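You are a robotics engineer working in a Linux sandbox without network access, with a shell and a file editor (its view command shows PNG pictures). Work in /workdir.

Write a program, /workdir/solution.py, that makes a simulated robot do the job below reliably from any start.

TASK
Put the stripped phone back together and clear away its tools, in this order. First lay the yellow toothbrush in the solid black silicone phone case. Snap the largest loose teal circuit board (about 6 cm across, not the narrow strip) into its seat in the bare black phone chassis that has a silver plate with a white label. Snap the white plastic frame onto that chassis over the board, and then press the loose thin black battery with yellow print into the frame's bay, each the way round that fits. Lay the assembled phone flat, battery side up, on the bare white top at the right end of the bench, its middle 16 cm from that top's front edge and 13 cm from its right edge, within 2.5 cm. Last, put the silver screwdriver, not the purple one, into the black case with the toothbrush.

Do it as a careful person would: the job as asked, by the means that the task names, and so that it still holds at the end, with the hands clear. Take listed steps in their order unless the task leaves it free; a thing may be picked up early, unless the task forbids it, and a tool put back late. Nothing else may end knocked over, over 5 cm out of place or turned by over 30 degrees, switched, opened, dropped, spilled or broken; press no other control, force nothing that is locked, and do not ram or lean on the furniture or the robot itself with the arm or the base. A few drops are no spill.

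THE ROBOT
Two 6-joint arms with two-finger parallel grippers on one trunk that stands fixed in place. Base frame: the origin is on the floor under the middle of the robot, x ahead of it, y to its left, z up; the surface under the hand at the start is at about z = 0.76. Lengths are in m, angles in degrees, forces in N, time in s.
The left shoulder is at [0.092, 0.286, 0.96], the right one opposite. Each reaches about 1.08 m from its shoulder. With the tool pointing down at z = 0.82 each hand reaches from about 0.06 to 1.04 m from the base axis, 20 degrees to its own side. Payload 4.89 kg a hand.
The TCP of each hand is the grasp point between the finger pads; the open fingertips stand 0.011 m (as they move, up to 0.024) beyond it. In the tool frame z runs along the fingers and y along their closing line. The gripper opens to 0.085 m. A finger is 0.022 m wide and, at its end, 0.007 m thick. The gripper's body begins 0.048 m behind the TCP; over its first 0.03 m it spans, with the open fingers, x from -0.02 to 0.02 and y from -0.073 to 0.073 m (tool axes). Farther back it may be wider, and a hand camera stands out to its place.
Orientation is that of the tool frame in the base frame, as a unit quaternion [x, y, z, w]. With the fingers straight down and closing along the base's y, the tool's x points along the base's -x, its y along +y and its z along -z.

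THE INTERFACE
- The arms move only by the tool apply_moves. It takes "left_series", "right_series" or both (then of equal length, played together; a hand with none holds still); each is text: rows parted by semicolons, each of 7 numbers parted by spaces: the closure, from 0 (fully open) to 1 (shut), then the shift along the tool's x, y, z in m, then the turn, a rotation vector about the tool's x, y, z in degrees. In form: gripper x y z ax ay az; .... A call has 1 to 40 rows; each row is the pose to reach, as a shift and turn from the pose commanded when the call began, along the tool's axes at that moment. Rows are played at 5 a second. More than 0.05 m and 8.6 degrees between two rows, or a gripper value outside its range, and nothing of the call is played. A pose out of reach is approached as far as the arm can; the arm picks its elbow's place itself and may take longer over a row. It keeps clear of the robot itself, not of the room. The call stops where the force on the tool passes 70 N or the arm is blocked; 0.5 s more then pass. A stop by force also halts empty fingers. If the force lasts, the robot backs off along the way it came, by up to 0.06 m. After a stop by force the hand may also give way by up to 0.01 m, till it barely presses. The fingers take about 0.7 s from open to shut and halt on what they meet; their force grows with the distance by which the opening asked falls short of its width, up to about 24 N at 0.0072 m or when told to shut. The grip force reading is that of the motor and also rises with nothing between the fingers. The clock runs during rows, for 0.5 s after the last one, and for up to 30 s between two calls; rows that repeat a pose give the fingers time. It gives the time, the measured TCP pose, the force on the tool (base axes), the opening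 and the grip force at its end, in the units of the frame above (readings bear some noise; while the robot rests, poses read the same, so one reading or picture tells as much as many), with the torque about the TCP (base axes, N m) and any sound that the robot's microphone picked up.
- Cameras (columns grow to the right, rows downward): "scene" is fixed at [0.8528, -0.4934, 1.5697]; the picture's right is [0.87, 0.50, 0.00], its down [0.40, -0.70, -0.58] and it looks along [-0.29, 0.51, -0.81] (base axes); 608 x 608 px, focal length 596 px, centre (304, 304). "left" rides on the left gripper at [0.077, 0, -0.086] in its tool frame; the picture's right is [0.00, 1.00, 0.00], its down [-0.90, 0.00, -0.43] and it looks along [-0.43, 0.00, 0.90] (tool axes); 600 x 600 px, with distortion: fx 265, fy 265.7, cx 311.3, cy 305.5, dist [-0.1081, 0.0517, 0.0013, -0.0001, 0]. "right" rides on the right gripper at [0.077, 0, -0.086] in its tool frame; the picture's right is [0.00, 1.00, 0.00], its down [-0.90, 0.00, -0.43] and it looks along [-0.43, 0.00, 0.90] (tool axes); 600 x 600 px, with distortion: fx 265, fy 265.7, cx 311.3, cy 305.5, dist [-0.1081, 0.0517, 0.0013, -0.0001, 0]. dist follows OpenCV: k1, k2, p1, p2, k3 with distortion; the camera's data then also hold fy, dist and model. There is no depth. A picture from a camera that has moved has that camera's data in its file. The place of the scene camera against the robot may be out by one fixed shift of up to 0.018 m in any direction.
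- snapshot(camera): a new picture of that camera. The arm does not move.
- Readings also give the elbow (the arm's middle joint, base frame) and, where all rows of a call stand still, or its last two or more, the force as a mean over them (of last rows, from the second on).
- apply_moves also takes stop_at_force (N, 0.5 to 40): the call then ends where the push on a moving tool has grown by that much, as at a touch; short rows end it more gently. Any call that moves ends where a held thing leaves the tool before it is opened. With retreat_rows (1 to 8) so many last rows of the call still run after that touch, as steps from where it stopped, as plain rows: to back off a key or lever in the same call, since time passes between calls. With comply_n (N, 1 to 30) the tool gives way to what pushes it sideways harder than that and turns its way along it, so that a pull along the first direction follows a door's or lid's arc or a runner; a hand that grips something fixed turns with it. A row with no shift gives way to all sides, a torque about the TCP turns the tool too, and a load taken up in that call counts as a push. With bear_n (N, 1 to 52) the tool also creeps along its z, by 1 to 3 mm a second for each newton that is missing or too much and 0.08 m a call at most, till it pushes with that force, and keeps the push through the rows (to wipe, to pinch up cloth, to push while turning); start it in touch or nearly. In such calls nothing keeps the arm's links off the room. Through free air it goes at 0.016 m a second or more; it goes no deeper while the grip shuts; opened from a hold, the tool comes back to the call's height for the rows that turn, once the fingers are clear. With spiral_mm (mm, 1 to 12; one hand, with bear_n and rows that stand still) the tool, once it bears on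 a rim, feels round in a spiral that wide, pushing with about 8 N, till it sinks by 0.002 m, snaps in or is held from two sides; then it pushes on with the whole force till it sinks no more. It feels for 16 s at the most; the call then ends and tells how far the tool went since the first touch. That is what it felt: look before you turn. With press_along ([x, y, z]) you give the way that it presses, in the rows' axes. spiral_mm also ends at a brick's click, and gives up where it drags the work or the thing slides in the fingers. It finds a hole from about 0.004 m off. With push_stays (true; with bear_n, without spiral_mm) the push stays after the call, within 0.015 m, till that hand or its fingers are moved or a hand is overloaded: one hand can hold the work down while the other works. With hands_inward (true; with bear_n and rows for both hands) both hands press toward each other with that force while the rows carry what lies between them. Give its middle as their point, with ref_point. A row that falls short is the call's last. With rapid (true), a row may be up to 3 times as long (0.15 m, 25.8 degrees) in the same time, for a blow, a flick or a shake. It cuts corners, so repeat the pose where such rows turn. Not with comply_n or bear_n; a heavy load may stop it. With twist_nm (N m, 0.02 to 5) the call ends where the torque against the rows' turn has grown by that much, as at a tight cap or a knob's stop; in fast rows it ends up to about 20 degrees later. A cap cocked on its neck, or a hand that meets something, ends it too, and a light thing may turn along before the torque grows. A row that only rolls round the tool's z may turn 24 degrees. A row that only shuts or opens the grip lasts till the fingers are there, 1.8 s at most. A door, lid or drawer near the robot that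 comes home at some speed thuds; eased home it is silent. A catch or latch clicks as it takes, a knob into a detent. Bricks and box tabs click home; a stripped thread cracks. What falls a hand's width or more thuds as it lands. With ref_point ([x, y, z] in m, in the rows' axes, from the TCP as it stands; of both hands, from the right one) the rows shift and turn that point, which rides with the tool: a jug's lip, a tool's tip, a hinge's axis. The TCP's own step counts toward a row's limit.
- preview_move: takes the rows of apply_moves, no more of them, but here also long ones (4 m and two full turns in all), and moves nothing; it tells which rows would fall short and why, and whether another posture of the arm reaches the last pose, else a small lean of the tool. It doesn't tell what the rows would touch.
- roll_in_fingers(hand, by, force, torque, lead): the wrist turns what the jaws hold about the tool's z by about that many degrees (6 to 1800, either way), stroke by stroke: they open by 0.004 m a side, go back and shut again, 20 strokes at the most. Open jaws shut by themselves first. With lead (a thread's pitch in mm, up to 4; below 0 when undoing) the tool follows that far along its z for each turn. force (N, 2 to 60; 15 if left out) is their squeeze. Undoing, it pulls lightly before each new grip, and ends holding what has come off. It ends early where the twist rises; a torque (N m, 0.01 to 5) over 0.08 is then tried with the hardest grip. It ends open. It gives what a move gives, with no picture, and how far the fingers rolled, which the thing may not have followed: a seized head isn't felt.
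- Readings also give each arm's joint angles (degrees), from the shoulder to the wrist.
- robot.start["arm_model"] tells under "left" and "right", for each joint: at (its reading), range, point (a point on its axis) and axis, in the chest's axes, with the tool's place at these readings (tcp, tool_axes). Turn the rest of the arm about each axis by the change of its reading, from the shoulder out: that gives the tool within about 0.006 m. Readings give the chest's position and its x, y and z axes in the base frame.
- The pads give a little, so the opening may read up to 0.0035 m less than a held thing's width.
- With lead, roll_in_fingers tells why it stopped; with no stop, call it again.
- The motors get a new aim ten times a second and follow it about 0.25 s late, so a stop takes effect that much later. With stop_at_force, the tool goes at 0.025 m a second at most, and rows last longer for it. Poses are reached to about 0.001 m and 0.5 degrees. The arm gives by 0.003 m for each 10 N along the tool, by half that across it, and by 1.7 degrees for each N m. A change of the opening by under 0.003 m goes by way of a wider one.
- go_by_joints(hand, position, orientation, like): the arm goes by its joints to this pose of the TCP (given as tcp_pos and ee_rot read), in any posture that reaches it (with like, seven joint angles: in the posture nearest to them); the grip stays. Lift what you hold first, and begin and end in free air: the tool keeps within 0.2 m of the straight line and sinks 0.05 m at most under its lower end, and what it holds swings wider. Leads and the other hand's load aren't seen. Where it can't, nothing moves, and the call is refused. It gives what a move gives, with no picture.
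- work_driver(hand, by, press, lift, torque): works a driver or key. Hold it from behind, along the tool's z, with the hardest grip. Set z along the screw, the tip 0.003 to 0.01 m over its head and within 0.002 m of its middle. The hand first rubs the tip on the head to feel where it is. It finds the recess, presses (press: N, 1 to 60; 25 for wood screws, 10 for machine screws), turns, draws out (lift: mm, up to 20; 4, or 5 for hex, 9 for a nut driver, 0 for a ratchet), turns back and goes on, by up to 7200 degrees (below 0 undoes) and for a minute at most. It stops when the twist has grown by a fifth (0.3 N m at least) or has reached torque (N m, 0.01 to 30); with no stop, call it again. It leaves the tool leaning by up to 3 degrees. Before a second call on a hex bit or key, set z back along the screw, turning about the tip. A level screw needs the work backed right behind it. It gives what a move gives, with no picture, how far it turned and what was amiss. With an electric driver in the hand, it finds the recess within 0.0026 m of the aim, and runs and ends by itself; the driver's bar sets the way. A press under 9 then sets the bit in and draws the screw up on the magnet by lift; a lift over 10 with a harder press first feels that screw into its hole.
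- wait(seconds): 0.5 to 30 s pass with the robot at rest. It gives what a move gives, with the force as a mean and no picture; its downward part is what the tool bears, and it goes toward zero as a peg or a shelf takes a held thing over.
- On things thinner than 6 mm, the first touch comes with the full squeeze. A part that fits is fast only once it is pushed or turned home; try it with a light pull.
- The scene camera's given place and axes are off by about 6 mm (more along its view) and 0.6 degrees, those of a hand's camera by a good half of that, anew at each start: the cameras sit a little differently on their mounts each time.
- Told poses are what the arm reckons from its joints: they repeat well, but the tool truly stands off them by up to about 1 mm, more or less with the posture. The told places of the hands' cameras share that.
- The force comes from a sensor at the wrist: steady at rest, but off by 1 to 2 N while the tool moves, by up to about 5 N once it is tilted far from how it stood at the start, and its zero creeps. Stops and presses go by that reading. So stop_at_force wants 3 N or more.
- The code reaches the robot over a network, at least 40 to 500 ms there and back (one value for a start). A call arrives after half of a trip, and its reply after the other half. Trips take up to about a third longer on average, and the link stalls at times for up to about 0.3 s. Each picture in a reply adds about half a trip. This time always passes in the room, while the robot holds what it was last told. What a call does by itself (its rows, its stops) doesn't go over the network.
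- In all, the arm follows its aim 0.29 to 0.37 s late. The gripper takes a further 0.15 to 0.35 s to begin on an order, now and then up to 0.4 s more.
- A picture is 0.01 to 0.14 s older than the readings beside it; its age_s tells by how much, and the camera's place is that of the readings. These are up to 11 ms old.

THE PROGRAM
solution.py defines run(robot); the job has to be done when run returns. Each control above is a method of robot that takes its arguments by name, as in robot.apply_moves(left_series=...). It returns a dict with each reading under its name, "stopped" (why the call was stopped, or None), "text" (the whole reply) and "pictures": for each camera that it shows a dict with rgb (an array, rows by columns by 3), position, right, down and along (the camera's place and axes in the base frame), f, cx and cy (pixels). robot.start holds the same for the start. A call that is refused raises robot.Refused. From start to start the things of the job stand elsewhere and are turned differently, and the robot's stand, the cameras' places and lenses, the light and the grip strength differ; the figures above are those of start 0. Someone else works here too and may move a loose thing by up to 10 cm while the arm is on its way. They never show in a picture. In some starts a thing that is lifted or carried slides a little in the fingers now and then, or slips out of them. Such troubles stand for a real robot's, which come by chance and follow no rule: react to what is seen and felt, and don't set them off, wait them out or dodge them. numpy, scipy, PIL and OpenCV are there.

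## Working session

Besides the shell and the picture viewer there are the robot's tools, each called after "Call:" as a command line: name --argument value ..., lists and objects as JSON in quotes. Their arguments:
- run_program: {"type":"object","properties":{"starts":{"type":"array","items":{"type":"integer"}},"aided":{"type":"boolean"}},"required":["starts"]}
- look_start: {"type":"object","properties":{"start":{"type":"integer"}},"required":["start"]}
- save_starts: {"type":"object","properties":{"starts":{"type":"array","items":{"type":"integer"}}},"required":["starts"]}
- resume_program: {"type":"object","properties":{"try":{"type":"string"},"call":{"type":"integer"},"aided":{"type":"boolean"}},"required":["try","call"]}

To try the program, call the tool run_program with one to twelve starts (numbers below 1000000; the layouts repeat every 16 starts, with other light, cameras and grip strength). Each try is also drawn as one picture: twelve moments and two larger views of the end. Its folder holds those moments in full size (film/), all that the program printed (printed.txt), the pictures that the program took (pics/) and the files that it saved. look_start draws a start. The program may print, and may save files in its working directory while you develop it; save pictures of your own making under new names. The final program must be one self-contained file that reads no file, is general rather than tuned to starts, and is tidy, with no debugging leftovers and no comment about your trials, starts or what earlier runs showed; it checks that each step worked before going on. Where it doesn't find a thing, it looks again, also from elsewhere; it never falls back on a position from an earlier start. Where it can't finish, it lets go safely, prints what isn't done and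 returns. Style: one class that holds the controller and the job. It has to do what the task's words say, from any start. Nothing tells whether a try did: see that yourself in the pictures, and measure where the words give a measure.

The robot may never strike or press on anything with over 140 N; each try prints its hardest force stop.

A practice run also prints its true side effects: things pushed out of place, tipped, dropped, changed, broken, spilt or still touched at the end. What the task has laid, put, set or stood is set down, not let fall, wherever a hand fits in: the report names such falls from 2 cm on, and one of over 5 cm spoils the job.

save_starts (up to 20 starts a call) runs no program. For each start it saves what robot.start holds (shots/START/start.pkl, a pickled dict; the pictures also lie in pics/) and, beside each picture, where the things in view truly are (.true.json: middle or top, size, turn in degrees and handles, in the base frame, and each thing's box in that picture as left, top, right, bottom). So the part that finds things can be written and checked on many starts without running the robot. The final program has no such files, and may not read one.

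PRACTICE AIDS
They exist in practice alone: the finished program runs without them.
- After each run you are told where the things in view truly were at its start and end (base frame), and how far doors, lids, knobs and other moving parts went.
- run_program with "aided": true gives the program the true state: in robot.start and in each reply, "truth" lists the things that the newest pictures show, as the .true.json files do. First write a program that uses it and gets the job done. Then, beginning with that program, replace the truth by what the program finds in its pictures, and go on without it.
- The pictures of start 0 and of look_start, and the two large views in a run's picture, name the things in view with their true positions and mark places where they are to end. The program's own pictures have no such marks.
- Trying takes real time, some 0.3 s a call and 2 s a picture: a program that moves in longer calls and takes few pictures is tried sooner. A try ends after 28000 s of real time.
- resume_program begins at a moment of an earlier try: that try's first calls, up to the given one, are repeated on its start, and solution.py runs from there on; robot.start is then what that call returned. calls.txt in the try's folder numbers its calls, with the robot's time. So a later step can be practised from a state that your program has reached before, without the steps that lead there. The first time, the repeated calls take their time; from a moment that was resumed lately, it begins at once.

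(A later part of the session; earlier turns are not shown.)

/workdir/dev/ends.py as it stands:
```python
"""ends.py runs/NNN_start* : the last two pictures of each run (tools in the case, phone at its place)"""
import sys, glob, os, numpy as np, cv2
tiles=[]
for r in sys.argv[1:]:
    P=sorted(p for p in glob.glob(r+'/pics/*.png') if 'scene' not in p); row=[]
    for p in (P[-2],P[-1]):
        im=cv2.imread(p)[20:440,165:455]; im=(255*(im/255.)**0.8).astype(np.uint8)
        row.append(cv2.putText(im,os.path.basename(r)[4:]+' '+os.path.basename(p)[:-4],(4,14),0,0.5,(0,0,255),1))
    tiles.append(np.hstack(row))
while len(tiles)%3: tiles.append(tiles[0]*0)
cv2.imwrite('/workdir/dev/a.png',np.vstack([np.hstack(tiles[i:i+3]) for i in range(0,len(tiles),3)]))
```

```bash
cd /workdir; cmp solution.py runs/028_start400011/solution.py && echo "solution.py is the tested version"
for r in runs/027_start* runs/028_start*; do echo "$(basename $r) done=$(grep -c '^Done' $r/printed.txt) $(grep -v '^Done' $r/printed.txt | tr '\n' ' ')"; done
grep -nE "open\(|pickle|truth|import os|sleep|trial|debug" solution.py; grep -c "^class " solution.py; awk 'length>120' solution.py | wc -l
python3 dev/ends.py runs/028_start*; python3 -c "
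import cv2; im=cv2.imread('dev/a.png'); cv2.imwrite('dev/a.png',cv2.resize(im,None,fx=0.65,fy=0.65,interpolation=cv2.INTER_AREA))"
```

```text
solution.py is the tested version
027_start2010 done=8 
027_start2011 done=8 
027_start2013 done=8 
027_start86868 done=8 The frame was lost. 
028_start400000 done=8 The board was lost. The battery was lost. The battery was put back. The phone was lost. 
028_start400001 done=8 The board was lost. 
028_start400002 done=8 
028_start400003 done=8 The board was lost. The board was lost. 
028_start400004 done=8 The board was lost. 
028_start400005 done=8 
028_start400006 done=8 
028_start400007 done=8 
028_start400008 done=8 
028_start400009 done=8 
028_start400010 done=8 
028_start400011 done=8 
1
0
```

View /workdir/dev/a.png

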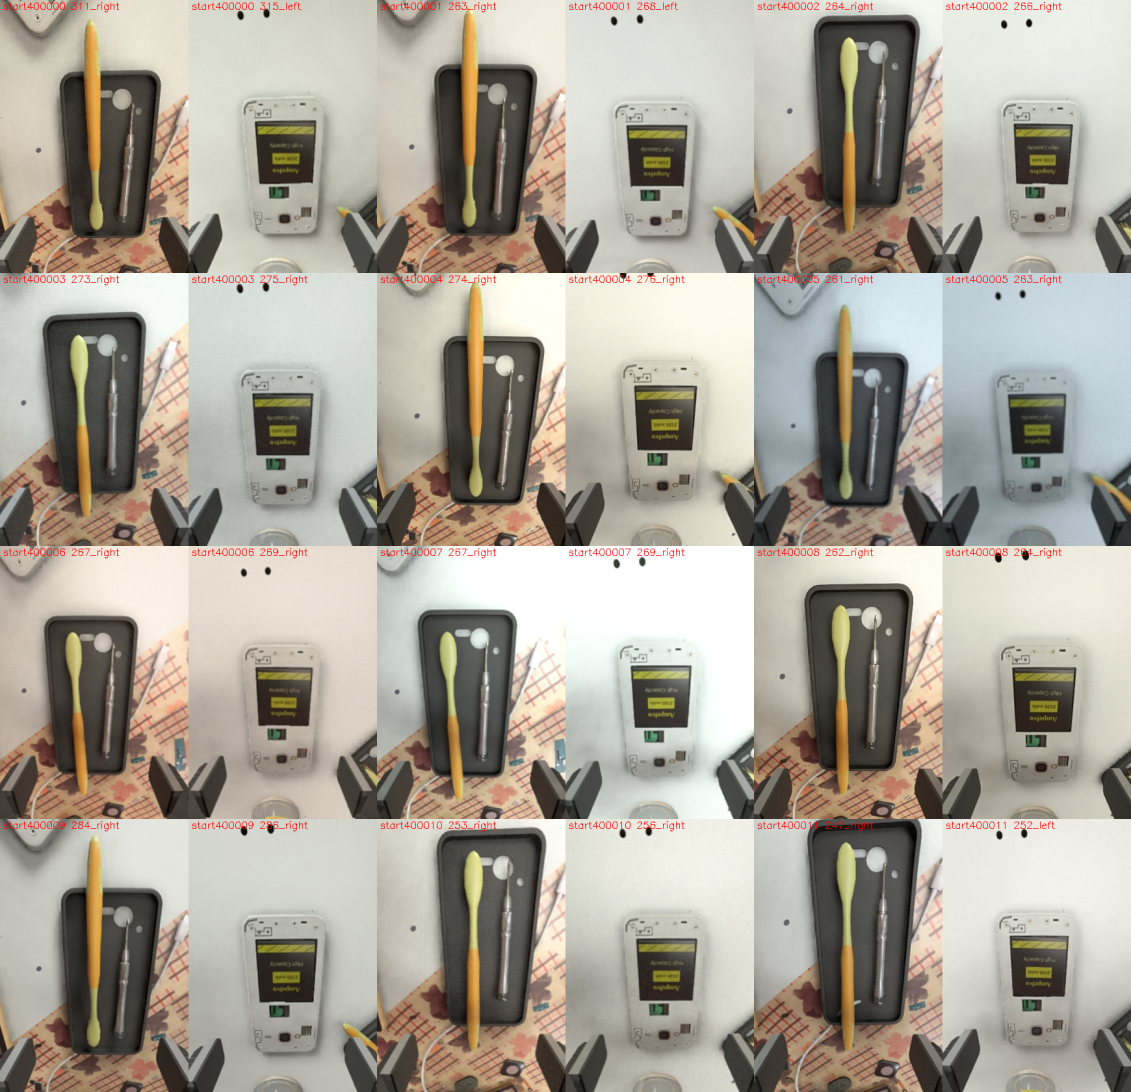

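```bash
cd /workdir; python3 dev/ends.py runs/027_start*; python3 -c "
import cv2; im=cv2.imread('dev/a.png'); cv2.imwrite('dev/a.png',cv2.resize(im,None,fx=0.6,fy=0.6,interpolation=cv2.INTER_AREA))"; cmp solution.py dev/final_027.py && echo final
```

```text
final
```

View /workdir/dev/a.png

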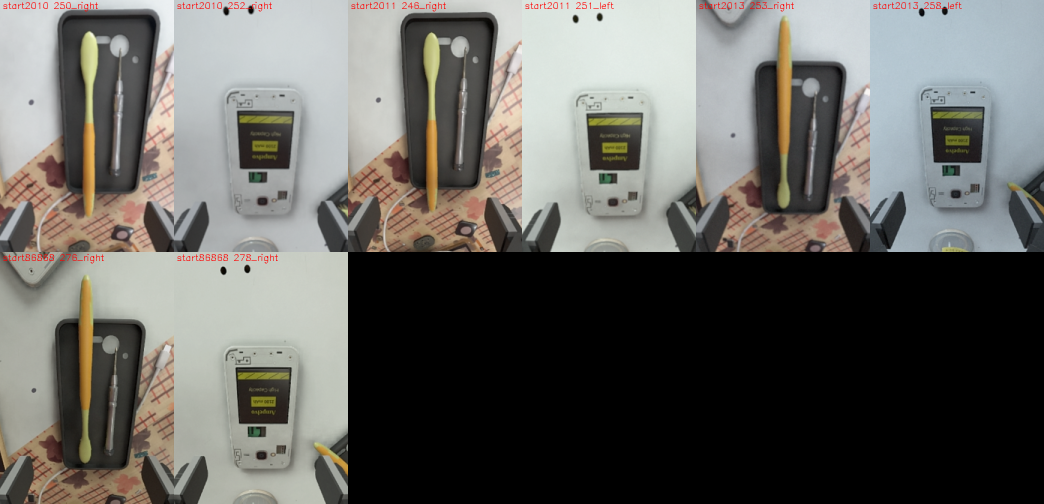

